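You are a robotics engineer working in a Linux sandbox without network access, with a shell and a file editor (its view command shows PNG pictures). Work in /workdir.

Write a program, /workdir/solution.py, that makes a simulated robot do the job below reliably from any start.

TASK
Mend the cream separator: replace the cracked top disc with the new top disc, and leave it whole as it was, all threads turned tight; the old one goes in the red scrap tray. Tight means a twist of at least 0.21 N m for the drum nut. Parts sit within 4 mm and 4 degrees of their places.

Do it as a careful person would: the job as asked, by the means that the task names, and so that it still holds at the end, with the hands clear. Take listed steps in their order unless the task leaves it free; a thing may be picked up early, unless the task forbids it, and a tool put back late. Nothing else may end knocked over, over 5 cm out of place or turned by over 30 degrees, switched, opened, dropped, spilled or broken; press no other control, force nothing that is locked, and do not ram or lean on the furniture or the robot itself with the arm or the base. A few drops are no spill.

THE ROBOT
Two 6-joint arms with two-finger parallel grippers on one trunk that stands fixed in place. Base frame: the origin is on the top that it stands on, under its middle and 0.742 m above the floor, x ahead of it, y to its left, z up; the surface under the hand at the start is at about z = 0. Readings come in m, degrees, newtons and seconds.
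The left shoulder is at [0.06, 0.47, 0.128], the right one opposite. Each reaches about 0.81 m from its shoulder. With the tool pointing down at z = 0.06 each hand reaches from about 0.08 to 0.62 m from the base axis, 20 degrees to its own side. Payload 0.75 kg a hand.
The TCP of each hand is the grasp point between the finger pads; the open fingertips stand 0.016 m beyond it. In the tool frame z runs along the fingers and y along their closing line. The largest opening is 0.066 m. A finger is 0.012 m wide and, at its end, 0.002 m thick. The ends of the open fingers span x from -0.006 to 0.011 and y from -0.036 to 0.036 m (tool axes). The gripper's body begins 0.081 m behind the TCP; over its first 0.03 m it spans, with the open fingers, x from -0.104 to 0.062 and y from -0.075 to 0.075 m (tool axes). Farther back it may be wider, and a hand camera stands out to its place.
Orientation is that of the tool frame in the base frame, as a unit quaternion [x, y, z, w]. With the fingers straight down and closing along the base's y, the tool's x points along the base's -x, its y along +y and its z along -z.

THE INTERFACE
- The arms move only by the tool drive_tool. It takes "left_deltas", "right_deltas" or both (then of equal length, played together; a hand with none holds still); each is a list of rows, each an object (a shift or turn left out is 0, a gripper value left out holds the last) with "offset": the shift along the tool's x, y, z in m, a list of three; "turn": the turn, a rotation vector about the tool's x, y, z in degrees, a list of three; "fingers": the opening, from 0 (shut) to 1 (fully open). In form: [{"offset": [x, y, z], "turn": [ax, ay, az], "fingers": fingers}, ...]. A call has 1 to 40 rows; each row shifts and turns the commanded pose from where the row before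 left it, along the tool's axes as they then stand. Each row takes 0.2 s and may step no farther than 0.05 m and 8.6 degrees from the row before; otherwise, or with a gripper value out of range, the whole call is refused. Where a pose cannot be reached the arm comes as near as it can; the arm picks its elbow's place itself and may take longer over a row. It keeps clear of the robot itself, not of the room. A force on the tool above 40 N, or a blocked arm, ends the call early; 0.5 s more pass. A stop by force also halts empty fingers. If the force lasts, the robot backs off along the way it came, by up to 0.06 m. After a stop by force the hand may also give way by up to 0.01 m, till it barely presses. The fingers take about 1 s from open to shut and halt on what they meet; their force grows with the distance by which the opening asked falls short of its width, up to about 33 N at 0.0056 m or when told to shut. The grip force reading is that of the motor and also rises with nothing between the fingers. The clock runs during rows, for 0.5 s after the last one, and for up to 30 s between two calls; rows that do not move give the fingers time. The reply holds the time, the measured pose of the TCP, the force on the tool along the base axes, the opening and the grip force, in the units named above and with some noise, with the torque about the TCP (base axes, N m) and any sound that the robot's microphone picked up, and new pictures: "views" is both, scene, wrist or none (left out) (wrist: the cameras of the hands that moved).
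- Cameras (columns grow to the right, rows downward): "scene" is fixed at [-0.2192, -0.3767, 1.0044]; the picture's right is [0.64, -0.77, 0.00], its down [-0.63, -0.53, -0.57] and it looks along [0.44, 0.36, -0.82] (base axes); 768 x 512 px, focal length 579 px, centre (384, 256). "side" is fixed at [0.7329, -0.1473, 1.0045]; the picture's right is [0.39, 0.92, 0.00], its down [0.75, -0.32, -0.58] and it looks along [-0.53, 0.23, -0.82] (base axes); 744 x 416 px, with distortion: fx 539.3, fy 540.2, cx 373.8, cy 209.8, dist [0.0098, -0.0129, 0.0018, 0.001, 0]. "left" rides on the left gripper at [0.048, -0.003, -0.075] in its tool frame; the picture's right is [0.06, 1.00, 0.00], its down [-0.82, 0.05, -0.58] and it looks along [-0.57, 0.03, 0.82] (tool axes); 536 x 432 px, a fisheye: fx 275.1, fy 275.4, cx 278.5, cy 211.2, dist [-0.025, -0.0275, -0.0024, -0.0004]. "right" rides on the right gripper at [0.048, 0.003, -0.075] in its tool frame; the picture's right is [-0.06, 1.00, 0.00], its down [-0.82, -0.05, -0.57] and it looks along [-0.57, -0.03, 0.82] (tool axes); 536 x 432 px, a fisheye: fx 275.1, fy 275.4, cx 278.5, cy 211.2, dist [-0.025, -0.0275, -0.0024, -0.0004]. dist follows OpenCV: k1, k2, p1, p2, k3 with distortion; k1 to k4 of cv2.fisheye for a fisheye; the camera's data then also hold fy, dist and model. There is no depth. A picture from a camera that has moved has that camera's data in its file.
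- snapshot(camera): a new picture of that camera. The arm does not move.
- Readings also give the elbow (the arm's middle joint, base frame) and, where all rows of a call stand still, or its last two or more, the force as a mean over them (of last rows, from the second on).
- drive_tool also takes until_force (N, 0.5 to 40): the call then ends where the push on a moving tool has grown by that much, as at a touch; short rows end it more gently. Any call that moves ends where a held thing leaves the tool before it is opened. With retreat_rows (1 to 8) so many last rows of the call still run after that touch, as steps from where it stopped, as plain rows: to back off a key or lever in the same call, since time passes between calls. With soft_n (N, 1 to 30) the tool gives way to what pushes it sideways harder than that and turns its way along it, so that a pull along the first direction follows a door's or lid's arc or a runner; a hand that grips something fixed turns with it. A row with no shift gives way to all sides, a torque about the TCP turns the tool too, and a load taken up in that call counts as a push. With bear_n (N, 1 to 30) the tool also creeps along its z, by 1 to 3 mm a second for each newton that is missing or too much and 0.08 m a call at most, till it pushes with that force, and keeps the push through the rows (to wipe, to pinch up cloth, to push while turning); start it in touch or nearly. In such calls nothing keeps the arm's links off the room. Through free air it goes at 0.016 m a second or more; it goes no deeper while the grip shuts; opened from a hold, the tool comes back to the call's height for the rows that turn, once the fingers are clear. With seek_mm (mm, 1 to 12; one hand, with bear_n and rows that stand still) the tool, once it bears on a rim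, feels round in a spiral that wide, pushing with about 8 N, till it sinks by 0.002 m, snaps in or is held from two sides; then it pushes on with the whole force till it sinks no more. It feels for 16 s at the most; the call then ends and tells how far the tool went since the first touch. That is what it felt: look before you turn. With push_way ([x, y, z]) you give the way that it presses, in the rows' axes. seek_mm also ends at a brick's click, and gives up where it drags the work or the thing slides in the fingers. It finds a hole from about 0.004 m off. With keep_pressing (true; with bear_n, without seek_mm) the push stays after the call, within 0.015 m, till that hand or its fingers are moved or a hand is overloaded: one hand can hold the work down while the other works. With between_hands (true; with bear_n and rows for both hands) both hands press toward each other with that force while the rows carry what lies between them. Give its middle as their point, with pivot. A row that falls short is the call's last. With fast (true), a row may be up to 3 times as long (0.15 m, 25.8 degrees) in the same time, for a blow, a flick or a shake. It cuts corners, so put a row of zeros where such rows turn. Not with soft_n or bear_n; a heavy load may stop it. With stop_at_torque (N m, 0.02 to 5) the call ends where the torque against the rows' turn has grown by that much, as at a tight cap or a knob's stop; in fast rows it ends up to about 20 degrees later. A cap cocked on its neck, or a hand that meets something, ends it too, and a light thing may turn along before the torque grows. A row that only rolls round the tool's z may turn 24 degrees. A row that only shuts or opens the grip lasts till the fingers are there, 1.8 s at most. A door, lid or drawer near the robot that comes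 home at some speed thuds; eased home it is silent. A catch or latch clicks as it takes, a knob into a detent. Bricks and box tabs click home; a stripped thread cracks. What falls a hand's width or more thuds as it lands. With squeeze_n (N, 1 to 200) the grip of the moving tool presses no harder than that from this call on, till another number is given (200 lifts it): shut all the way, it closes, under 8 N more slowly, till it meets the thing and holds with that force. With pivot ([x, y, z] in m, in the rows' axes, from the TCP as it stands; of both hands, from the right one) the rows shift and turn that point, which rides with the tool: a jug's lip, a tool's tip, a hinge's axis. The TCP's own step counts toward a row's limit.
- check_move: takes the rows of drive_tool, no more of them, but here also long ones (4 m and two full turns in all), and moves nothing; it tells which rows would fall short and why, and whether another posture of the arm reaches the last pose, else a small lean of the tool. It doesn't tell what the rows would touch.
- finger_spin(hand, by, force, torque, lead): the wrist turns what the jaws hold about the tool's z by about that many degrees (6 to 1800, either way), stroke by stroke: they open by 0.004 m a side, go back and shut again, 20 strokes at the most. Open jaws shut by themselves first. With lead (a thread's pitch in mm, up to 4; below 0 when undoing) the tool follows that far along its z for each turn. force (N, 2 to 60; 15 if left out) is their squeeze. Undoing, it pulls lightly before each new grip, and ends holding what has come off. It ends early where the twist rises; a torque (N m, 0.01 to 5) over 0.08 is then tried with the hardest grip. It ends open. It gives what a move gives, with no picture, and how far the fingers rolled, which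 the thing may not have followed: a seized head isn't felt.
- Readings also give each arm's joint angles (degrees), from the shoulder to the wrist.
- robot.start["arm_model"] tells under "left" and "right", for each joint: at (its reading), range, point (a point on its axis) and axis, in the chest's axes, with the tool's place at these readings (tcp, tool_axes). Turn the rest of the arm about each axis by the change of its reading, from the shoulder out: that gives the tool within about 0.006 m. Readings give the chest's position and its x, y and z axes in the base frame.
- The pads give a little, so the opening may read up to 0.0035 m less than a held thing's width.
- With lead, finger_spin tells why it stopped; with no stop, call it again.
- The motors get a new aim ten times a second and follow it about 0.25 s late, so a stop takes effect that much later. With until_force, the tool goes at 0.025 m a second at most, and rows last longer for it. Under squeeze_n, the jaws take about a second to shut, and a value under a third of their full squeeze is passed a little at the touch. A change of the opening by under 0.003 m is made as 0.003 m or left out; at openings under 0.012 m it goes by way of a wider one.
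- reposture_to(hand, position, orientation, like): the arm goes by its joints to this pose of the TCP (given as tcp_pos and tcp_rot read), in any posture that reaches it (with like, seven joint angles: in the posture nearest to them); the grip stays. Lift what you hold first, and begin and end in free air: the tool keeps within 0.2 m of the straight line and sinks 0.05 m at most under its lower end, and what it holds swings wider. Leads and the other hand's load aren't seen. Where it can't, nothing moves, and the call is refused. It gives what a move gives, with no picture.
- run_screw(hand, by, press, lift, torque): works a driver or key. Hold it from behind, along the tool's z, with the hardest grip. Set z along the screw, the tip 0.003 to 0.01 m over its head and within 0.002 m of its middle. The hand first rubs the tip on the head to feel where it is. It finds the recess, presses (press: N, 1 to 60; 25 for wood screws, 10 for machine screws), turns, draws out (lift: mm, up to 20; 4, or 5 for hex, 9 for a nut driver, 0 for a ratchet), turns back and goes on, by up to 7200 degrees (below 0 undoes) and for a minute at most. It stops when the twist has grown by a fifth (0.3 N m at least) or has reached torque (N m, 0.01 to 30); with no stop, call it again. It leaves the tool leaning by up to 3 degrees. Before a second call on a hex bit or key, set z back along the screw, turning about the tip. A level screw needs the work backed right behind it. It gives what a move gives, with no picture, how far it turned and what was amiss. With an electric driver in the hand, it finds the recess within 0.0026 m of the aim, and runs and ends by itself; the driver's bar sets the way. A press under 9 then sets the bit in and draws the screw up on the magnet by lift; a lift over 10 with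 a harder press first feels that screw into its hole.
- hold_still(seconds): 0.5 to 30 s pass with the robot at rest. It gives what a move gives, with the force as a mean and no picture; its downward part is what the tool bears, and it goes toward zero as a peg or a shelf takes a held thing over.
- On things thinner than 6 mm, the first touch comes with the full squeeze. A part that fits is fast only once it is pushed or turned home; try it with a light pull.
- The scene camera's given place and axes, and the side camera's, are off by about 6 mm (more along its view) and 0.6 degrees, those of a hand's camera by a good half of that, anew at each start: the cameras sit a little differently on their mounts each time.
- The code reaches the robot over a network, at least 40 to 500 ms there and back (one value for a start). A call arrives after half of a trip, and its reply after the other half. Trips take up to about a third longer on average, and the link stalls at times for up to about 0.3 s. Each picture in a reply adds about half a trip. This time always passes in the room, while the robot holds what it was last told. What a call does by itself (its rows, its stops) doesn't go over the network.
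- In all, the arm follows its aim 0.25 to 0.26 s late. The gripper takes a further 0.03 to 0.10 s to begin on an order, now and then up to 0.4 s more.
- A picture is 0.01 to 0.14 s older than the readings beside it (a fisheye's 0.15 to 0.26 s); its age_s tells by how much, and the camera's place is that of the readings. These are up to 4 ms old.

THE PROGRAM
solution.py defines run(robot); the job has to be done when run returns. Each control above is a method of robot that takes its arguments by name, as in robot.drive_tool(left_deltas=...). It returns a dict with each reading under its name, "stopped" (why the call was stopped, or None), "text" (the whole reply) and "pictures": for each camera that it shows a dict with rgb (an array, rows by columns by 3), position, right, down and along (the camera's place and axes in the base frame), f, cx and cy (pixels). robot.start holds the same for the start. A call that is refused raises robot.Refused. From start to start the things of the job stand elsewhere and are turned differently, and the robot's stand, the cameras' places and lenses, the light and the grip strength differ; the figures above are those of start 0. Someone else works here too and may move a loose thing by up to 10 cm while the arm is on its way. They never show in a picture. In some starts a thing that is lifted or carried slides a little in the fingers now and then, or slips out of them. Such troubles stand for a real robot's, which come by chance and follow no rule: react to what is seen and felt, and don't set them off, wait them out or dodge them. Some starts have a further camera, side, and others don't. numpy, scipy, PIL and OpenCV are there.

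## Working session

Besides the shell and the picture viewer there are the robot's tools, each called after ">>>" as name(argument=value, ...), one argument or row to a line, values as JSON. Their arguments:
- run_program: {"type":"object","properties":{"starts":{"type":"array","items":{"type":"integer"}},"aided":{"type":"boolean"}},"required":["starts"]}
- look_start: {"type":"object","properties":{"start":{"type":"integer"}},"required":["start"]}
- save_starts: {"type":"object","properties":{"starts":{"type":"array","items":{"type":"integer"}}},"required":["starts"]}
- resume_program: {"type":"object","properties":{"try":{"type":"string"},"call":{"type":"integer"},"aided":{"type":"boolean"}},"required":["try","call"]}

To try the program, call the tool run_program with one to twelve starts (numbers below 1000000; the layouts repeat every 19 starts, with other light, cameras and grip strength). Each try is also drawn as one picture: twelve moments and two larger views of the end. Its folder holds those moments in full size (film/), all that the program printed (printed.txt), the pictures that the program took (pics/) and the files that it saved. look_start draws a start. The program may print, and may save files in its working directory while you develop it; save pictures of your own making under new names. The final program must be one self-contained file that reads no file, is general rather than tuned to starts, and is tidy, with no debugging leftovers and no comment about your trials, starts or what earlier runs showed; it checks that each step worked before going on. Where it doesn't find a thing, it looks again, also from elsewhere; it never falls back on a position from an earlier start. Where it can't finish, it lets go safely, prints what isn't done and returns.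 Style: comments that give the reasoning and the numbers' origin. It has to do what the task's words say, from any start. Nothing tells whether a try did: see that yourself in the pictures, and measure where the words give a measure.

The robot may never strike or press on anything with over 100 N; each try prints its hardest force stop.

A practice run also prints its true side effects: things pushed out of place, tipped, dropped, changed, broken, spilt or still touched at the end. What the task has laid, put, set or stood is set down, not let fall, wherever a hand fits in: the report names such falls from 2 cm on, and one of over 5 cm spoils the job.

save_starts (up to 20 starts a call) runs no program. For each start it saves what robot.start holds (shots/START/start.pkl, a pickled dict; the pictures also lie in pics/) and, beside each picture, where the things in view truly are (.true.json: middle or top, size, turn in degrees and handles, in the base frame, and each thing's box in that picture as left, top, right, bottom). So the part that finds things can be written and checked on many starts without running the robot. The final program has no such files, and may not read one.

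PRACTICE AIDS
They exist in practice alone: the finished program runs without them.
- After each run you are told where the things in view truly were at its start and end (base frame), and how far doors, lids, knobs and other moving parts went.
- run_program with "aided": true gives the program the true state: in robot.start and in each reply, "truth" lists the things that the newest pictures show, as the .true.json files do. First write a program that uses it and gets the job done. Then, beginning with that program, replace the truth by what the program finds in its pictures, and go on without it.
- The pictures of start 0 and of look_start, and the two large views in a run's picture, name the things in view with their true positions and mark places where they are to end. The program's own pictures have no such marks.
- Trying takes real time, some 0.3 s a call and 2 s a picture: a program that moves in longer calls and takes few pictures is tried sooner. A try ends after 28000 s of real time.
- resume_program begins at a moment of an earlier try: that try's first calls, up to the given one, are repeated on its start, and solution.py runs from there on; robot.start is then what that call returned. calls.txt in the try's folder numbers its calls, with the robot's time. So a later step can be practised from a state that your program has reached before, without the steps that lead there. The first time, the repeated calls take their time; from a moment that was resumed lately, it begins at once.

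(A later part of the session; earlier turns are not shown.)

```bash
cd /workdir; cut -c1-230 runs/014_start1/log.txt | sed -n 1,125p
```

```text
== 0 work
  == 0 prepare
    2 2s l 2 d [0 0 0] [0 0 0]  0.30303030303030304 -> [300.5 470.2 324.7] F [-0.3, -0.5, -0.4] T [0.02, 0.04, 0.0] op 19.6 0.0 j -0.2  
    4 4s l 3 d [ 18.5 -38.5  27.2] [-0.3 -0.7  9.7]   -> [282.8 434.5 297.1] F [1.2, -0.2, 2.4] T [0.03, 0.07, -0.01] op 19.6 0.1 j -0.2  
    6 6s r 2 d [0 0 0] [0 0 0]  0.30303030303030304 -> [ 276.8 -219.9  382.1] F [0.2, 0.0, 0.7] T [-0.07, 0.01, -0.01] op 19.8 0.1 j 48.8  
    8 9s r 9 d [  21.9 -210.4   85.4] [-0.5 -0.5 -9.5]   -> [ 282.9 -432.6  297.2] F [1.4, 1.9, 2.3] T [-0.06, 0.06, -0.04] op 19.8 0.1 j -0.5  
      FIND True 35/0.98/n124/z1.4 35/0.98/n124/z0.3 35/0.98/n128/z0.9 36/0.97/n128/z0.4 96/0.81/n416/z2.8 72/0.84/n215/z1.7 8/0.30/n329/z2.6 22/0.41/n292/z1.5 23/0.38/n448/z2.4 7/0.32/n311/z1.7 75/0.84/n220/z1.1 94/0.81/n412/z3.2 
      FIND True 26/0.80/n112/z0.5 21/0.85/n72/z1.7 24/0.84/n95/z1.7 16/0.81/n48/z1.1 21/0.79/n95/z2.3 15/0.74/n49/z0.4 20/0.78/n95/z2.5 15/0.74/n48/z0.2 21/0.79/n95/z2.3 16/0.79/n48/z0.4 20/0.79/n95/z2.6 15/0.74/n48/z0.2 15/0.78/n
      FIND True 19/0.86/n54/z0.9 14/0.79/n39/z0.5 5/0.41/n51/z1.1 4/0.39/n52/z0.2 7/0.48/n59/z1.3 1/0.37/n50/z2.3 14/0.80/n37/z0.5 18/0.85/n54/z1.5 -1/0.20/n38/z0.4 10/0.63/n38/z0.9 2/0.32/n45/z0.8 1/0.28/n37/z0.3 new disc [ 235.2
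  == 10 transfer bowl board
      see fixed True 98/0.81/n408/z0.7 base [304.   -6.4  12. ] tilt 0.0 yaw -1.2
      see fixed True 73/0.83/n216/z0.7 base [304.   -6.6  12. ] tilt 0.0 yaw -1.2
      see fixed True 20/0.86/n54/z0.6 new disc [ 236.  -167.9    7.2] tilt 1.2 yaw -0.0 [err [ 0. -6. -5.] tilt 0 yaw 148.0]
      see fixed True 14/0.79/n39/z0.4 new disc [ 235.8 -167.3    7.6] tilt 1.3 yaw -0.0 [err [-0. -5. -5.] tilt 0 yaw 148.0]
      see fixed True 25/0.84/n94/z0.9 tray [ 219.7 -309.5    3.6] tilt 1.6 yaw -89.8 [err [ -0. -10.  -8.] tilt 0 yaw -90.0]
      see fixed True 16/0.81/n48/z0.7 tray [ 219.6 -308.8    4. ] tilt 1.7 yaw -89.9 [err [-0. -9. -8.] tilt 0 yaw -90.0]
    == 12 pick left bowl 
      == 12 reach left bowl 
        == 12 go_home right
    13 31s l 2 d [0 0 0] [0 0 0]  0.3333333333333333 -> [282.2 434.1 296.2] F [1.5, -0.4, 1.8] T [0.03, 0.06, 0.0] op 22.6 0.0 j -0.2  
        == 13 travel left 
    14 34s l 14 d [ -93.5 -349.6   56.5] [ 9.1 -1.7 -8.4]   -> [307.1  69.9 264.7] F [-1.8, 4.2, -2.6] T [-0.04, -0.06, 0.04] op 22.6 0.1 j 55.8  
      see hand True 88/0.88/n438/z2.2 base [302.8  -8.   12. ] tilt 0.0 yaw -1.3 [err [-2. -3.  0.] tilt 0 yaw -90.0]
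         bowl [302.4  -7.4 155. ] tilt 0.1 yaw -1.3 [err [-3. -2. -0.] tilt 0 yaw -90.0]
        == 15 align left bowl   
    16 36s l 2 d [-3.9  0.1 13.2] [-0.7 -2.   0.3]   -> [311.4  65.8 255. ] F [0.4, -1.9, 0.9] T [0.07, 0.05, -0.03] op 22.6 0.1 j 55.8  
    17 37s l 2 d [0.5 2.4 3.1] [-0.4 -0.1 -0. ]   -> [310.5  66.4 248.3] F [1.4, -1.6, 1.9] T [0.06, 0.08, -0.02] op 22.6 0.1 j 55.8  
    18 38s l 2 d [-0.7  1.  -3.4] [ 0.4 -0.2 -0. ]   -> [310.5  66.4 248.2] F [1.3, -3.0, 2.0] T [0.08, 0.04, 0.01] op 22.6 0.1 j 55.8  
    19 40s l 2 d [-0.7  1.  -3.5] [ 0.4 -0.  -0.1]   -> [310.6  66.2 248.1] F [2.6, -4.0, 2.8] T [0.02, 0.07, -0.02] op 22.6 0.1 j 56.1  
    20 41s l 2 d [-0.6  1.1 -3.6] [ 0.3 -0.   0.1]   -> [312.8  68.6 248.2] F [0.0, -0.9, -1.5] T [-0.04, 0.01, -0.02] op 22.6 0.1 j 55.7  
    21 42s l 2 d [ 1.6 -1.3 -3.3] [ 0.3 -0.4  0.3]   -> [310.8  68.5 251.9] F [2.8, -4.1, 1.3] T [0.02, 0.0, -0.05] op 22.6 0.0 j 55.7  
      see hand True 91/0.86/n437/z1.2 base [302.3  -7.8  12. ] tilt 0.0 yaw -1.2 [err [-3. -3. -0.] tilt 0 yaw -90.0]
         bowl [302.1  -7.4 155. ] tilt 0.1 yaw -1.2 [err [-3. -2. -0.] tilt 0 yaw -90.0]
         miss [ 0.1 -0.4 -0.6] 0.2 deg True
    23 45s l 8 d [ 1.1  3.1 26.2] [-0.1 -0.2  0.3] {'until_force': 10}  -> [311.4  67.6 229.3] F [2.5, -3.6, 1.4] T [0.03, 0.09, 0.01] op 22.6 0.1 j 55.3  
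    24 46s l 2 d [0.8 0.7 3.7] [-0.2  0.4 -0.1] {'until_force': 10}  -> [310.6  68.5 226. ] F [2.7, -3.9, 2.2] T [0.06, 0.06, -0.02] op 22.6 0.0 j 55.3  
         lower left 0.4
        == 24 align left bowl  
      see hand True 94/0.83/n417/z1.3 base [302.2  -7.7  12. ] tilt 0.0 yaw -1.2 [err [-3. -3. -0.] tilt 0 yaw -90.0]
         bowl [302.1  -7.3 155.1] tilt 0.1 yaw -1.2 [err [-3. -2. -0.] tilt 0 yaw -90.0]
         miss [ 0.2 -0.4 -0.3] 0.1 deg True
      == 25 shut left bowl
    26 48s l 2 d [0 0 0] [0 0 0]  0.0 -> [310.1  68.9 223.4] F [1.6, -0.6, 0.4] T [0.1, -0.01, 0.01] op 3.2 33.2 j 55.4  
      == 26 take_up left bowl
      == 26 lift left bowl 
    27 49s l 3 d [-0.5 -1.3 -9.9] [ 0.  -0.  -0.1]   -> [308.6  70.6 228.9] F [-0.5, 0.4, -3.3] T [0.05, -0.03, 0.0] op 3.2 33.2 j 55.4  
      see hand True 30/0.81/n192/z2.0 bowl [299.9  -8.3 165.3] tilt 4.1 yaw -1.6 [err [-3. -2. -0.] tilt 4 yaw -90.0]
      see hand True 62/0.91/n166/z0.8 base [302.3  -7.5  12. ] tilt 0.0 yaw -1.3 [err [-3. -3. -0.] tilt 0 yaw -90.0]
         held rel aim [ -2.3  -0.9 153.4] [-4.1  0.2 -0.3]
    29 51s l 3 d [ -2.   -5.  -11.9] [-4.  -0.4 -0.5]   -> [308.6  68.9 251.4] F [-2.7, 3.9, -4.5] T [0.04, 0.01, 0.0] op 3.2 33.2 j 57.3  
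      see hand True 31/0.80/n193/z0.2 bowl [301.9  -6.  183.5] tilt 1.1 yaw -1.1 [err [-3. -2.  0.] tilt 1 yaw -89.0]
      see hand True 57/0.90/n147/z0.7 base [302.6  -7.7  12. ] tilt 0.0 yaw -1.3 [err [-2. -3. -0.] tilt 0 yaw -90.0]
         held rel aim [ -0.9   1.5 171.7] [-0.9 -0.7  0.2]
        == 30 travel left 
    31 53s l 2 d [-1.9 -2.5 -0.9] [-0.9  0.7  0.1]   -> [309.8  65.9 252.6] F [-2.8, 4.4, -4.1] T [0.07, -0.04, 0.01] op 3.2 33.1 j 57.3  
    == 31 put left bowl board 
      == 31 bring left bowl board 
        == 31 travel left 
    32 56s l 12 d [-43.5 311.1  -9.3] [-1.4  1.6 -0.7]   -> [375.  369.8 246.4] F [3.1, -1.9, -0.6] T [0.08, -0.08, -0.02] op 3.2 32.5 j 16.2  
      see hand True 30/0.78/n193/z0.5 bowl [368.7 291.  177.6] tilt 0.7 yaw -0.3 [err [-2. -4.  1.] tilt 1 yaw -89.0]
      see hand False -inf/0.00/n0/z0.0 base [302.6  -7.7  12. ] tilt 0.0 yaw -1.3 [err [-2. -3. -0.] tilt 0 yaw -90.0]
      see hand False -inf/0.00/n0/z0.0 new disc [ 234.4 -169.7    7.1] tilt 1.3 yaw -0.0 [err [-2. -7. -5.] tilt 0 yaw 148.0]
      see hand False -inf/0.00/n0/z0.0 tray [ 217.9 -310.5    4.1] tilt 1.7 yaw -90.0 [err [ -2. -11.  -8.] tilt 0 yaw -90.0]
         held rel aim [ 67.  295.3 177.7] [-0.2  0.7 -0.1]
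    34 58s l 6 d [  6.3   8.2 135. ] [-0.  -0.5  1.2]   -> [371.3 376.  118. ] F [0.8, -0.2, -1.2] T [0.16, 0.03, 0.02] op 3.2 33.0 j 13.4  
        == 34 align left board   
    35 60s l 3 d [ 1.7 -1.9 21.9] [-0.1  0.5  0.2]   -> [369.6 373.4  96.4] F [0.5, 0.2, 0.4] T [0.16, 0.08, 0.0] op 3.2 32.9 j 13.3  
      see hand True 33/0.83/n194/z0.3 bowl [365.3 295.5  27.4] tilt 0.4 yaw -0.3 [err [-2. -2.  2.] tilt 0 yaw -89.0]
      see hand False -inf/0.00/n0/z0.0 base [302.6  -7.7  12. ] tilt 0.0 yaw -1.3 [err [-2. -3. -0.] tilt 0 yaw -90.0]
      see hand False -inf/0.00/n0/z0.0 new disc [ 234.4 -169.7    7.1] tilt 1.3 yaw -0.0 [err [-2. -7. -5.] tilt 0 yaw 148.0]
      see hand False -inf/0.00/n0/z0.0 tray [ 217.9 -310.5    4.1] tilt 1.7 yaw -90.0 [err [ -2. -11.  -8.] tilt 0 yaw -90.0]
         held rel aim [ 63.6 299.9  27.5] [-0.3 -0.2 -0.1]
         miss [ 0.5  0.2 -0.5] 0.3 deg True
    37 62s l 5 d [-0.2  0.3 15.2] [-0.2  0.2 -0. ] {'until_force': 10}  -> [370.5 372.6  82.4] F [-1.1, 0.0, 3.7] T [0.07, 0.07, 0.0] op 3.2 33.4 j 13.3  
    38 63s l 2 d [0.6 0.5 1.2] [-0.1  0.1 -0.1] {'until_force': 10}  -> [370.5 372.8  82.2] F [-0.7, 2.7, 11.0] T [0.07, 0.3, -0.04] op 3.2 32.9 j 13.3  
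    39 64s l 2 d [0.6 0.3 1. ] [-0.1  0.1 -0.2] {'until_force': 10}  -> [370.5 373.   82.1] F [-1.1, 1.8, 10.3] T [0.0, 0.14, -0.01] op 3.2 33.0 j 13.7  
         lower left 1.0
      == 39 let_go left bowl board 
    40 65s l 2 d [0 0 0] [0 0 0]  0.3333333333333333 -> [370.1 372.2  80.4] F [0.0, -0.2, 1.2] T [0.02, 0.05, -0.01] op 22.2 0.2 j 13.8  
        == 40 travel left 
    41 68s l 7 d [  -2.7   -2.5 -115.4] [-0.3 -0.2 -1.1]   -> [368.2 373.7 187. ] F [0.6, 0.4, -1.6] T [-0.03, -0.08, 0.01] op 22.2 0.0 j 14.9  
    42 69s l 2 d [-2.8 -0.6 -8.9] [ 0.1 -1.3 -0.6]   -> [370.7 373.7 196.3] F [0.4, -0.2, -0.9] T [0.0, -0.05, 0.0] op 22.2 0.0 j 16.1  
    43 70s l 2 d [-0.3 -0.4  0.4] [ 0.1 -0.2  0.5]   -> [371.  374.  196.8] F [0.4, -0.2, -0.5] T [-0.04, 0.05, 0.02] op 22.2 0.1 j 15.9  
      see hand True 41/0.91/n293/z1.2 bowl [365.6 295.1  12. ] tilt 0.1 yaw 0.1 [err [-2. -2. -0.] tilt 0 yaw -89.0]
  == 44 transfer yellow spout board
      see fixed True 102/0.80/n476/z1.1 base [301.9  -7.   12. ] tilt 0.0 yaw -1.3 [err [-3. -2.  0.] tilt 0 yaw -90.0]
      see fixed True 71/0.77/n253/z0.9 base [301.8  -6.9  12. ] tilt 0.0 yaw -1.2 [err [-3. -2.  0.] tilt 0 yaw -90.0]
      see fixed True 20/0.87/n54/z0.4 new disc [ 234.3 -170.3    6.1] tilt 1.3 yaw -0.0 [err [-2. -8. -6.] tilt 0 yaw 148.0]
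      see fixed True 14/0.77/n39/z0.3 new disc [ 234.2 -170.2    6.2] tilt 1.4 yaw -0.0 [err [-2. -8. -6.] tilt 0 yaw 148.0]
      see fixed False 4/0.34/n209/z2.0 bowl [365.5 295.2  12. ] tilt 0.1 yaw 0.1 [err [-3. -2. -0.] tilt 0 yaw -89.0]
      see fixed True 17/0.64/n107/z1.3 bowl [366.2 296.4  12. ] tilt 0.1 yaw 0.1 [err [-2. -1. -1.] tilt 0 yaw -89.0]
      see fixed True 26/0.85/n94/z0.7 tray [ 219.2 -312.4    2.4] tilt 1.7 yaw -89.9 [err [ -1. -13. -10.] tilt 0 yaw -90.0]
      see fixed True 17/0.82/n48/z0.7 tray [ 219.1 -311.7    2.8] tilt 1.7 yaw -89.9 [err [ -1. -12.  -9.] tilt 0 yaw -90.0]
    == 46 pick left yellow spout 
      == 46 reach left yellow spout 
        == 46 go_home right
    47 73s l 2 d [0 0 0] [0 0 0]  0.30303030303030304 -> [371.3 373.7 197.6] F [1.7, -1.1, 0.2] T [0.02, 0.11, -0.01] op 19.2 0.0 j 16.0  
        == 47 travel left 
    48 76s l 12 d [  24.5 -323.4    7.8] [ 0.2 -1.1  5.4]   -> [311.7  55.1 198.5] F [-2.0, 3.2, -2.8] T [-0.09, -0.01, -0.01] op 19.2 0.1 j 53.4  
      see hand True 146/0.88/n850/z2.6 base [302.9  -7.4  12. ] tilt 0.0 yaw -1.2 [err [-2. -2.  0.] tilt 0 yaw -90.0]
         yellow spout [302.8  -7.  114.9] tilt 0.0 yaw -110.1 [err [-2. -2. -1.] tilt 0 yaw -110.0]
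        == 49 align left yellow spout   
    50 77s l 2 d [-2.6 -0.3 14.7] [-0.   1.  -0.4]   -> [317.3  51.9 187.6] F [0.0, 0.1, 0.3] T [0.02, 0.0, -0.01] op 19.2 0.0 j 53.4  
    51 78s l 2 d [2.4 1.8 3.4] [-0.3  0.8  0. ]   -> [316.3  52.5 184. ] F [-1.0, 0.0, 0.9] T [-0.04, -0.05, -0.04] op 19.2 0.1 j 53.3  
    52 80s l 2 d [ 1.1  1.2 -0. ] [-0.4  0.3  0. ]   -> [316.3  53.5 182.9] F [-0.2, -2.2, 1.5] T [-0.06, -0.04, -0.03] op 19.2 0.0 j 53.2  
      see hand True 151/0.88/n859/z1.5 base [303.   -7.3  12. ] tilt 0.0 yaw -1.2 [err [-2. -2.  0.] tilt 0 yaw -90.0]
         yellow spout [302.9  -6.9 114.9] tilt 0.0 yaw -110.1 [err [-2. -2. -1.] tilt 0 yaw -110.0]
         miss [-1.   0.5  1.3] 0.3 deg True
    54 82s l 7 d [ 2.   0.8 21.6] [-0.1 -0.2  0.4] {'until_force': 10}  -> [315.5  55.  160.7] F [0.0, -1.0, 1.2] T [0.02, 0.07, 0.02] op 19.2 0.0 j 53.1  
         lower left -0.7
        == 54 align left yellow spout  
    55 84s l 2 d [-0.1 -0.8 -0. ] [ 0.2 -0.  -0. ]   -> [314.7  54.8 160.6] F [1.0, -1.2, 0.9] T [0.05, 0.05, -0.02] op 19.2 0.2 j 53.1  
    56 85s l 2 d [-0.8 -0.6 -0. ] [ 0.2 -0.2 -0. ]   -> [314.6  54.8 160.4] F [-1.0, 0.2, 0.0] T [0.01, 0.02, 0.03] op 19.2 0.0 j 53.1  
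    57 86s l 2 d [-0.9 -0.6 -0. ] [ 0.2 -0.3 -0. ]   -> [315.4  53.5 159. ] F [0.3, 0.1, 0.2] T [0.09, 0.05, -0.04] op 19.2 0.0 j 53.1  
    58 87s l 2 d [ 0.   0.6 -2.4] [ 0.1 -0.2  0.1]   -> [315.3  53.7 159. ] F [-0.1, 1.1, -0.7] T [-0.09, 0.02, 0.01] op 19.2 0.0 j 53.1  
    59 88s l 2 d [-0.1  0.4 -2.4] [ 0.1 -0.2  0.1]   -> [315.9  54.5 159.4] F [0.4, 0.9, -0.9] T [-0.11, -0.03, 0.0] op 19.2 0.0 j 53.2  
    60 89s l 2 d [ 0.4 -0.4 -2. ] [0.6 0.1 0. ]   -> [315.1  53.8 159.5] F [0.0, -0.7, -1.0] T [0.02, -0.03, 0.01] op 19.2 0.1 j 52.8  
    61 90s l 2 d [-0.3  0.4 -1.9] [ 0.3 -0.1 -0.3]   -> [315.7  53.2 159. ] F [3.5, -5.1, 1.1] T [0.1, 0.05, -0.01] op 19.2 0.0 j 53.2  
      see hand True 152/0.89/n835/z1.0 base [303.   -7.2  12. ] tilt 0.0 yaw -1.1 [err [-2. -2.  0.] tilt 0 yaw -90.0]
         yellow spout [303.   -6.9 114.9] tilt 0.0 yaw -110.1 [err [-2. -2. -1.] tilt 0 yaw -110.0]
         miss [-0.5  1.1  2.3] 0.1 deg False
    63 92s l 2 d [ 0.5  1.  -2.4] [-0.   0.   0.1]   -> [315.3  53.8 161.1] F [2.8, -4.4, 1.3] T [-0.02, 0.02, -0.05] op 19.2 0.1 j 53.2  
      see hand True 156/0.90/n844/z0.9 base [302.9  -7.3  12. ] tilt 0.0 yaw -1.1 [err [-2. -2.  0.] tilt 0 yaw -90.0]
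         yellow spout [302.9  -7.  115. ] tilt 0.1 yaw -110.1 [err [-2. -2. -1.] tilt 0 yaw -110.0]
         miss [-0.2  0.6  0.2] 0.3 deg True
```

```bash
cd /workdir; cut -c1-200 runs/014_start1/log.txt | grep -v "see fixed" | grep -v "n0/z0" | awk '/undo_nut/{p=1} p' | sed -n '22,62p;215,300p'
```

```text
    146 194s r 2 d [ 1.  -0.3  0. ] [ 0.1  0.3 -0. ]   -> [304.3  -8.7 165.5] F [-0.8, -1.8, -1.6] T [0.06, -0.05, -0.05] op 45.6 0.1 j 147.2  
    147 195s r 2 d [ 0.9 -0.1  1.3] [ 0.3  0.5 -0.1]   -> [303.6  -8.3 165.9] F [-0.5, 0.2, -0.6] T [-0.05, 0.04, -0.03] op 45.6 0.0 j 147.2  
    148 196s r 2 d [0.5 0.6 1.7] [ 0.   0.4 -0.1]   -> [305.   -5.9 164.4] F [2.2, 5.8, 1.2] T [-0.06, -0.01, -0.01] op 45.6 0.1 j 146.9  
    149 197s r 2 d [-1.7 -1.   0.1] [ 0.1 -0.7  0. ]   -> [304.7  -7.  161.8] F [2.8, 4.7, 1.7] T [0.04, 0.02, 0.02] op 45.6 0.1 j 146.9  
    150 198s r 2 d [-0.5 -0.7 -2.5] [-0.1 -0.3  0. ]   -> [303.1 -10.8 162.3] F [0.1, 0.1, -2.3] T [0.06, -0.02, 0.0] op 45.6 0.1 j 147.0  
    151 200s r 2 d [ 3.1  1.2 -2. ] [-0.5  0.7 -0. ]   -> [304.6  -7.5 169.1] F [-0.3, 0.2, -0.4] T [-0.01, 0.06, 0.04] op 45.6 0.0 j 147.1  
    152 201s r 2 d [-0.3 -0.2  4.8] [ 0.3 -0.3 -0.1]   -> [305.2  -5.8 167.8] F [0.4, 1.0, -0.6] T [0.03, -0.05, -0.01] op 45.6 0.0 j 147.1  
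      see hand True 75/0.73/n461/z1.5 base [303.5  -7.8  11.8] tilt 0.1 yaw -1.6 [err [-2. -3. -0.] tilt 0 yaw -90.0]
         nut [303.2  -7.5 143.8] tilt 0.2 yaw -1.6 [err [-2. -3. -0.] tilt 0 yaw -90.0]
         miss [-1.4 -1.7 -3.9] 0.8 deg False
    154 202s r 2 d [-1.6 -1.2  3.9] [ 0.5 -0.6 -0. ]   -> [304.5  -7.5 164. ] F [1.0, 1.7, 0.8] T [0.04, 0.01, -0.04] op 45.6 0.0 j 147.1  
      see hand True 78/0.74/n465/z0.9 base [303.4  -7.8  11.8] tilt 0.1 yaw -1.6 [err [-2. -3. -0.] tilt 0 yaw -90.0]
         nut [303.2  -7.5 143.8] tilt 0.2 yaw -1.6 [err [-2. -3. -0.] tilt 0 yaw -90.0]
         miss [-0.3  0.1 -0.2] 0.1 deg True
    == 155 shut right nut
    156 204s r 2 d [0 0 0] [0 0 0]  0.0 -> [304.2  -9.3 164.9] F [0.5, 0.9, 1.0] T [-0.12, -0.07, 0.02] op 28.8 33.0 j 147.1  
    157 213s r 38 d [ 0.   0.  -1.5] [   0.    0. -300.]   -> [303.8  -8.4 165.8] F [2.6, 1.6, 2.3] T [0.07, 0.2, -0.09] op 26.8 33.3 j -152.1  
      see hand True 66/0.72/n393/z3.1 base [303.9  -8.1  11.8] tilt 0.1 yaw -1.5 [err [-1. -3. -0.] tilt 0 yaw -90.0]
         nut [303.7  -7.8 144.7] tilt 0.2 yaw -1.5 [err [-1. -3. -0.] tilt 0 yaw -168.0]
>>> nut [-0.12  0.21  0.92]
    == 158 regrip right nut 
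    159 215s r 2 d [0 0 0] [0 0 0]  0.6969696969696969 -> [304.3  -8.3 165.3] F [1.9, 2.9, 1.8] T [-0.05, 0.06, 0.0] op 45.8 0.1 j -152.3  
    160 219s r 16 d [0. 0. 0.] [  0.    0.  302.3]   -> [303.5  -8.4 166.7] F [-1.2, -3.5, 0.0] T [0.05, 0.0, 0.02] op 45.8 0.2 j 149.3  
      == 160 align right nut   
    161 220s r 2 d [0.3 1.  1.5] [-0.3 -0.3 -1.9]   -> [304.   -8.1 167.1] F [-2.3, -4.6, -1.6] T [0.01, -0.02, 0.0] op 45.8 0.1 j 147.7  
    162 221s r 2 d [-0.   0.5  1.9] [-0.1 -0.3 -0.2]   -> [305.9  -7.9 167.1] F [-0.3, 0.1, 0.1] T [-0.08, 0.06, 0.0] op 45.8 0.0 j 147.7  
    163 222s r 2 d [-0.1 -1.4  1.9] [ 0.4 -0.2 -0.2]   -> [305.6  -7.9 166.6] F [1.1, 1.1, 1.1] T [-0.07, -0.02, 0.01] op 45.8 0.0 j 147.5  
    164 223s r 2 d [-0.1 -1.1  1.4] [ 0.4 -0.2 -0. ]   -> [303.2  -9.  164.2] F [-1.4, -3.2, -0.8] T [0.04, -0.06, 0.0] op 45.8 0.1 j 147.4  
    165 224s r 2 d [ 0.9  1.2 -1.1] [-0.3  0.3  0.1]   -> [302.9  -8.4 164.5] F [-2.6, -5.3, -0.7] T [0.08, -0.01, -0.02] op 45.8 0.1 j 147.5  
    166 225s r 2 d [ 0.3  1.5 -0. ] [-0.4  0.1  0. ]   -> [304.   -7.6 164.7] F [-1.3, -2.0, 0.4] T [0.0, 0.06, 0.03] op 45.8 0.0 j 147.5  
    167 226s r 2 d [-0.4  0.4 -0. ] [-0.1 -0.1  0. ]   -> [304.1  -7.5 164.7] F [-1.2, -1.6, -0.2] T [-0.05, 0.03, 0.0] op 45.8 0.1 j 147.5  
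      see hand True 72/0.72/n481/z2.5 base [303.8  -8.1  11.8] tilt 0.1 yaw -1.6 [err [-1. -3. -0.] tilt 0 yaw -90.0]
         nut [303.5  -7.8 144.7] tilt 0.2 yaw -1.6 [err [-1. -3. -0.] tilt 0 yaw -168.0]
         miss [-0.2  0.1  0.3] 0.5 deg True
      == 168 shut right nut
    169 229s r 2 d [0 0 0] [0 0 0]  0.0 -> [304.   -6.5 164. ] F [-1.2, -0.5, 0.7] T [-0.03, 0.09, -0.02] op 28.4 33.0 j 147.5  
    170 233s r 16 d [ 0.   0.  -1.5] [   0.    0. -300.]   -> [305.5  -7.1 164.6] F [0.1, 0.8, -0.3] T [-0.01, 0.07, -0.05] op 27.8 32.4 j -151.9  
      see hand True 63/0.69/n381/z1.7 base [303.8  -8.2  11.8] tilt 0.1 yaw -1.8 [err [-1. -3. -0.] tilt 0 yaw -90.0]
         nut [303.6  -7.9 146. ] tilt 0.2 yaw -1.8 [err [-1. -3. -1.] tilt 0 yaw 136.0]
>>> nut [-0.11  0.22  2.27]
    == 171 regrip right nut 
    272 366s r 4 d [-0.2 -0.5 -9. ] [-0.   0.  -0.1] {'until_force': 10}  -> [304.9  -7.6 174.5] F [-0.5, -1.1, -9.3] T [0.13, -0.07, -0.03] op 27.0 33.4 j -152.1  
    273 368s r 5 d [-0.7 -0.6 -9.2] [ 0.1  0.1 -0.2] {'until_force': 10}  -> [305.   -8.2 175. ] F [-1.1, -1.9, -17.7] T [0.08, -0.15, -0.05] op 26.8 32.7 j -152.0  
      see hand True 22/0.73/n108/z0.8 nut [304.   -8.  153.7] tilt 1.5 yaw -8.8 [err [-1. -2. -0.] tilt 0 yaw -170.0]
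      see hand True 43/0.70/n269/z2.1 base [304.3  -8.3  11.8] tilt 0.1 yaw -9.0 [err [-1. -3. -0.] tilt 0 yaw -90.0]
         held rel aim [-0.1  0.5  9.6] [ 0.9 -1.2 -0.1]
>>> pull [ 0.1  -0.31  0.27] [-0.09  0.47  9.6 ]
    275 370s r 2 d [ 0.1 -0.4  0.3] [ 0.7  1.1 -0.1]   -> [304.8  -7.5 174.7] F [2.3, 3.1, 0.0] T [-0.28, -0.03, -0.03] op 26.8 33.4 j -152.0  
    == 275 regrip right nut 
    276 371s r 2 d [0 0 0] [0 0 0]  0.6969696969696969 -> [304.8  -6.2 180.4] F [3.9, 6.0, 1.3] T [-0.09, -0.01, -0.01] op 45.8 0.0 j -152.3  
    277 375s r 16 d [0. 0. 0.] [  0.    0.  302.2]   -> [303.1  -6.7 181.3] F [-0.2, -0.1, -1.6] T [0.07, -0.03, 0.03] op 45.8 0.0 j 149.6  
      == 277 align right nut   
    278 376s r 2 d [-2.3  1.2  7.6] [-0.2 -0.9 -1.9]   -> [303.9  -7.  175.4] F [2.8, 4.9, 0.9] T [-0.05, 0.07, 0.0] op 45.8 0.1 j 148.1  
    279 377s r 2 d [-1.7  0.1  1.7] [ 0.1 -0.7 -0.5]   -> [305.3  -9.1 175.4] F [0.8, 2.8, 1.5] T [0.1, -0.05, -0.02] op 45.8 0.0 j 147.4  
    280 378s r 2 d [ 0.6 -1.2  1.9] [0.5 0.  0.1]   -> [304.3  -9.4 175.4] F [0.4, 0.3, -0.4] T [0.05, -0.07, -0.02] op 45.8 0.0 j 147.5  
    281 379s r 2 d [ 0.8 -0.1  1.9] [-0.  -0.   0.1]   -> [304.2  -9.3 175.5] F [1.9, 3.0, 1.1] T [-0.11, 0.01, -0.02] op 45.8 0.0 j 147.5  
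    282 380s r 2 d [ 0.7 -0.1  2. ] [0.1 0.  0.1]   -> [303.9  -8.6 174.6] F [2.1, 2.3, 1.0] T [-0.08, 0.01, 0.01] op 45.8 0.0 j 147.6  
    283 381s r 2 d [-0.   0.2  1. ] [ 0.2 -0.2  0.1]   -> [303.8  -8.6 174.5] F [0.8, 0.1, 0.6] T [-0.04, 0.01, -0.03] op 45.8 0.0 j 147.6  
      see hand True 73/0.73/n456/z1.7 base [304.2  -8.2  11.8] tilt 0.1 yaw -9.4 [err [-1. -3. -0.] tilt 0 yaw -90.0]
         nut [304.   -8.  153.1] tilt 0.1 yaw -9.4 [err [-1. -3. -1.] tilt 0 yaw -170.0]
         miss [ 0.3  0.8 -1. ] 0.2 deg False
    285 383s r 2 d [0.7 0.5 1. ] [0.2 0.1 0.1]   -> [302.2  -7.9 176.3] F [-1.8, -2.9, -0.5] T [0.0, 0.07, 0.05] op 45.8 0.0 j 148.1  
    286 384s r 2 d [-0.4  1.7  2.5] [-0.2  0.  -0.4]   -> [302.9  -7.8 173. ] F [-2.9, -4.3, -1.4] T [-0.04, 0.03, -0.04] op 45.8 0.1 j 147.5  
    287 385s r 2 d [-0.3  0.8 -0. ] [-0.2 -0.1  0. ]   -> [303.5  -7.1 173. ] F [-2.9, -3.3, -2.3] T [0.0, 0.02, 0.04] op 45.8 0.1 j 147.4  
    288 386s r 2 d [-0.9  0.2 -0. ] [-0.1 -0.3  0. ]   -> [304.   -6.6 172.9] F [0.9, 1.8, 1.1] T [-0.07, 0.07, 0.0] op 45.8 0.0 j 147.4  
    289 388s r 2 d [-1.4 -0.3 -0. ] [ 0.1 -0.4 -0. ]   -> [305.1  -7.8 171.7] F [1.3, 1.7, 0.7] T [-0.01, 0.08, 0.01] op 45.8 0.1 j 147.4  
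    290 389s r 2 d [-0.1 -1.5 -1.9] [0.2 0.3 0.1]   -> [304.8  -8.1 171. ] F [2.2, 2.9, 0.6] T [0.02, 0.02, -0.01] op 45.8 0.2 j 147.4  
    291 390s r 2 d [ 0.2 -1.2 -2.6] [0.2 0.4 0.1]   -> [303.3  -9.3 171. ] F [-1.0, -2.1, -1.0] T [0.05, -0.05, 0.02] op 45.8 0.1 j 147.4  
      see hand True 75/0.73/n468/z0.7 base [304.3  -8.2  11.8] tilt 0.1 yaw -9.4 [err [-1. -3. -0.] tilt 0 yaw -90.0]
         nut [304.   -8.  153.1] tilt 0.1 yaw -9.4 [err [-1. -3. -1.] tilt 0 yaw -170.0]
         miss [1.  1.7 2.6] 0.8 deg False
    293 391s r 2 d [ 1.5  0.9 -2.6] [-0.4  0.7  0.2]   -> [303.1  -7.7 171.3] F [-0.3, -0.7, -1.5] T [-0.05, 0.0, -0.01] op 45.8 0.1 j 147.7  
    294 392s r 2 d [-0.4  0.7 -2.5] [-0.3  0.3 -0.1]   -> [303.9  -6.  171.8] F [2.1, 4.3, 1.3] T [-0.04, -0.03, -0.01] op 45.8 0.0 j 147.6  
    295 394s r 2 d [-2.1 -0.2 -2. ] [-0.  -0.2 -0.1]   -> [305.1  -8.8 172.3] F [3.4, 4.5, 1.1] T [-0.06, 0.01, 0.03] op 45.8 0.0 j 147.3  
    296 395s r 2 d [ 0.8 -1.2 -1.3] [-0.  -0.2 -0.1]   -> [304.3 -10.1 180.7] F [-1.5, -3.0, -2.5] T [0.07, -0.05, -0.02] op 45.8 0.0 j 147.5  
    297 396s r 2 d [1.6 0.  7.1] [-0.  -0.1 -0.1]   -> [304.9  -8.4 177.1] F [1.9, 2.1, 0.5] T [-0.06, 0.08, 0.01] op 45.8 0.1 j 147.5  
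    298 397s r 2 d [ 0.1 -0.9  3.4] [ 0.3 -0.4 -0.2]   -> [304.4  -8.7 171.3] F [1.4, 3.1, 1.1] T [0.0, -0.01, 0.0] op 45.8 0.1 j 147.3  
    299 398s r 2 d [ 0.6 -0.6 -2.4] [ 0.1 -0.1  0.1]   -> [303.   -9.9 174.9] F [-2.1, -3.6, -1.9] T [0.06, -0.03, 0.0] op 45.8 0.1 j 147.5  
      see hand True 73/0.72/n456/z0.8 base [304.4  -8.2  11.8] tilt 0.1 yaw -9.6 [err [-1. -3. -0.] tilt 0 yaw -90.0]
         nut [304.1  -7.9 153.2] tilt 0.1 yaw -9.6 [err [-1. -3. -1.] tilt 0 yaw -170.0]
         miss [ 1.2  2.4 -1.3] 0.3 deg False
    301 400s r 2 d [2.1 1.4 1.3] [-0.1  0.2  0. ]   -> [303.2  -7.3 176.3] F [-2.6, -4.2, -2.5] T [0.07, -0.02, -0.02] op 45.8 0.1 j 147.6  
    302 401s r 2 d [-0.9  0.9  2.4] [0.1 0.  0.1]   -> [303.8  -6.1 175.2] F [0.6, 2.6, 1.3] T [-0.06, 0.05, -0.04] op 45.8 0.0 j 147.6  
    303 402s r 2 d [-2.   0.2  1.3] [ 0.3 -0.3 -0. ]   -> [303.4  -6.5 172.4] F [0.1, 0.0, 0.5] T [0.04, -0.05, 0.0] op 45.8 0.0 j 147.6  
    304 403s r 2 d [-1.5  0.5 -1.5] [ 0.1 -0.1  0. ]   -> [304.8  -7.5 172.1] F [1.3, 3.0, 1.4] T [0.04, -0.07, -0.03] op 45.8 0.1 j 147.4  
    305 404s r 2 d [-0.4 -0.9 -1.7] [ 0.  -0.1 -0.1]   -> [304.6  -8.2 172.1] F [2.3, 3.2, 0.8] T [0.04, -0.02, 0.02] op 45.8 0.0 j 147.4  
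    306 405s r 2 d [ 0.3 -0.6 -1.7] [-0.1  0.  -0.1]   -> [303.5  -9.5 172. ] F [-0.9, -0.9, -1.4] T [0.03, -0.04, 0.0] op 45.8 0.1 j 147.4  
    307 406s r 2 d [ 1.5  0.5 -1.8] [-0.4  0.5  0.1]   -> [303.7  -9.5 173.4] F [-2.0, -2.4, -1.2] T [-0.09, 0.06, -0.02] op 45.8 0.1 j 147.4  
      see hand True 75/0.73/n461/z0.8 base [304.4  -8.3  11.8] tilt 0.1 yaw -9.6 [err [-1. -3. -0.] tilt 0 yaw -90.0]
         nut [304.1  -7.9 153.2] tilt 0.1 yaw -9.6 [err [-1. -3. -1.] tilt 0 yaw -170.0]
         miss [0.4 2.  0.2] 0.6 deg False
    309 408s r 2 d [ 1.8  0.5 -0.1] [-0.4  0.5  0. ]   -> [304.7  -6.7 173.6] F [0.0, 0.0, -0.4] T [-0.05, 0.05, 0.03] op 45.8 0.0 j 147.5  
    310 409s r 2 d [-1.4 -0.7 -0. ] [ 0.2 -0.4 -0. ]   -> [304.8  -6.7 173.7] F [0.7, 2.2, 0.1] T [0.04, -0.03, -0.02] op 45.8 0.1 j 147.6  
    311 410s r 2 d [-1.3 -0.9 -0. ] [ 0.2 -0.4 -0. ]   -> [304.   -8.5 174.2] F [0.6, 0.2, -0.6] T [0.0, 0.02, -0.03] op 45.8 0.1 j 147.6  
      see hand True 74/0.72/n457/z0.8 base [304.4  -8.1  11.8] tilt 0.1 yaw -9.7 [err [-1. -3. -0.] tilt 0 yaw -90.0]
         nut [304.1  -7.7 153.2] tilt 0.1 yaw -9.7 [err [-1. -3. -1.] tilt 0 yaw -170.0]
         miss [ 0.   0.8 -0.4] 0.4 deg False
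    313 412s r 2 d [ 0.7  0.1 -0. ] [-0.   0.2 -0. ]   -> [304.   -8.5 174.3] F [-0.1, 1.0, -0.5] T [0.05, -0.01, 0.01] op 45.8 0.1 j 147.6  
    314 413s r 2 d [ 0.6 -0.  -0. ] [ 0.   0.2 -0. ]   -> [303.9  -8.4 174.4] F [0.3, 0.6, 0.0] T [-0.07, -0.02, 0.0] op 45.8 0.1 j 147.6  
    315 414s r 2 d [ 0.5  0.1 -0. ] [-0.   0.2  0. ]   -> [304.   -8.3 174.5] F [0.3, 0.9, 0.9] T [-0.1, -0.01, 0.01] op 45.8 0.1 j 147.6  
      see hand True 75/0.73/n456/z0.4 base [304.4  -8.1  11.8] tilt 0.1 yaw -9.8 [err [-1. -3. -0.] tilt 0 yaw -90.0]
         nut [304.1  -7.7 153.2] tilt 0.1 yaw -9.8 [err [-1. -3. -1.] tilt 0 yaw -170.0]
         miss [ 0.   0.6 -0.8] 0.4 deg True
      == 316 shut right nut
    317 416s r 2 d [0 0 0] [0 0 0]  0.0 -> [304.1  -8.  174.6] F [2.0, 2.1, 3.0] T [-0.09, 0.02, -0.02] op 28.8 33.1 j 147.6  
    318 420s r 16 d [ 0.   0.  -1.5] [   0.    0. -300.]   -> [303.8  -7.9 175.9] F [-1.3, -1.7, -0.4] T [0.01, -0.03, 0.01] op 28.8 32.9 j -151.9  
      see hand True 62/0.68/n387/z1.9 base [304.3  -8.1  11.8] tilt 0.1 yaw -9.9 [err [-1. -3. -0.] tilt 0 yaw -90.0]
         nut [304.   -7.7 155.2] tilt 0.2 yaw -9.9 [err [-1. -3. -1.] tilt 2 yaw 130.0]
>>> nut [-0.23  0.33 11.37]
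    == 319 comes_off right nut
      == 319 take_up right nut
    320 422s r 4 d [-0.2 -0.4 -9. ] [-0.   0.  -0.1] {'until_force': 10}  -> [303.3  -8.9 186.3] F [-3.0, -3.5, -1.6] T [0.03, -0.05, 0.02] op 28.8 33.2 j -152.1  
    321 423s r 2 d [ 0.4 -0.   1. ] [-0.  -0.2  0. ] {'until_force': 10}  -> [303.3  -8.8 186.4] F [-1.9, -3.8, -1.6] T [0.03, -0.01, -0.01] op 28.8 33.4 j -152.1  
      see hand True 21/0.70/n120/z1.0 nut [303.6  -7.8 165.6] tilt 3.2 yaw -9.9 [err [-0. -2. -0.] tilt 2 yaw 130.0]
      see hand True 46/0.71/n273/z0.7 base [304.5  -8.1  11.8] tilt 0.1 yaw -10.1 [err [-1. -3. -0.] tilt 0 yaw -90.0]
         held rel aim [-0.8  0.1 21.8] [ 3.3 -0.4  0.1]
>>> pull [-0.58 -0.48 10.4 ] [-0.78  0.12 21.79]
    == 322 travel right 
    323 425s r 2 d [ -0.2  -0.5 -10.2] [-0.   0.  -0.1]   -> [303.2  -8.5 198.8] F [-3.4, -5.3, -2.3] T [0.06, -0.08, -0.04] op 28.8 33.0 j -152.1  
    324 426s r 2 d [-0.5  0.6  1.9] [-0.1 -0.3 -0. ]   -> [302.8  -9.3 197.5] F [-1.7, -2.7, -1.1] T [0.01, -0.05, -0.03] op 28.8 33.3 j -152.4  
    == 324 put right nut board 
      == 324 bring right nut board 
        == 324 travel right 
    325 435s r 40 d [ 94.7 -28.5  -8.4] [  1.1   0.2 263.6]   -> [ 382.6 -299.7  188. ] F [2.5, 1.6, 0.4] T [0.01, 0.1, 0.0] op 28.8 33.1 j 75.9  
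    326 436s r 5 d [-29.1  -7.6  -0.3] [-0.3 -0.2 27.6]   -> [ 390.8 -328.9  187.5] F [2.4, 0.9, 0.1] T [-0.04, 0.05, 0.03] op 28.8 33.1 j 98.7  
      see hand True 18/0.64/n122/z0.9 19/0.64/n121/z0.2 nut [ 391.4 -332.4  167.5] tilt 1.0 yaw 59.8 [err [-0. -2. -1.] tilt 1 yaw -159.0]
      see hand True 30/0.89/n144/z2.3 blue spout [ 375.3 -218.8   12. ] tilt 0.0 yaw 92.4 [err [ 2. -3. -0.] tilt 0 yaw 95.0]
```

```bash
cd /workdir; ls runs/014_start1/ov | tr '\n' ' '
```

```text
0012_scene.jpg 0012_side.jpg 0015_left.jpg 0022_left.jpg 0025_left.jpg 0028_left.jpg 0030_left.jpg 0033_left.jpg 0036_left.jpg 0044_left.jpg 0046_scene.jpg 0046_side.jpg 0049_left.jpg 0053_left.jpg 0062_left.jpg 0064_left.jpg 0067_left.jpg 0069_left.jpg 0073_left.jpg 0076_left.jpg 0083_left.jpg 0085_scene.jpg 0085_side.jpg 0089_right.jpg 0096_right.jpg 0110_right.jpg 0113_right.jpg 0116_right.jpg 0118_right.jpg 0125_right.jpg 0128_right.jpg 0134_right.jpg 0136_scene.jpg 0136_side.jpg 0139_right.jpg 0142_right.jpg 0145_right.jpg 0153_right.jpg 0155_right.jpg 0158_right.jpg 0168_right.jpg 0171_right.jpg 0181_right.jpg 0185_right.jpg 0187_right.jpg 0195_right.jpg 0198_right.jpg 0208_right.jpg 0216_right.jpg 0219_right.jpg 0226_right.jpg 0228_right.jpg 0236_right.jpg 0239_right.jpg 0242_right.jpg 0249_right.jpg 0257_right.jpg 0260_right.jpg 0268_right.jpg 0271_right.jpg 0274_right.jpg 0284_right.jpg 0292_right.jpg 0300_right.jpg 0308_right.jpg 0312_right.jpg 0316_right.jpg 0319_right.jpg 0322_right.jpg 0327_right.jpg 0330_right.jpg 0336_right.jpg 0338_scene.jpg 0338_side.jpg 0342_left.jpg 0347_left.jpg 0359_left.jpg 0365_left.jpg 0368_left.jpg 0370_left.jpg 0376_left.jpg 0379_left.jpg 0385_left.jpg 0387_scene.jpg 0387_side.jpg 0391_right.jpg 0397_right.jpg 0409_right.jpg 0412_right.jpg 0414_right.jpg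 0418_right.jpg 0421_right.jpg 0423_right.jpg 0430_right.jpg 0433_right.jpg 0440_right.jpg 0443_right.jpg 
```

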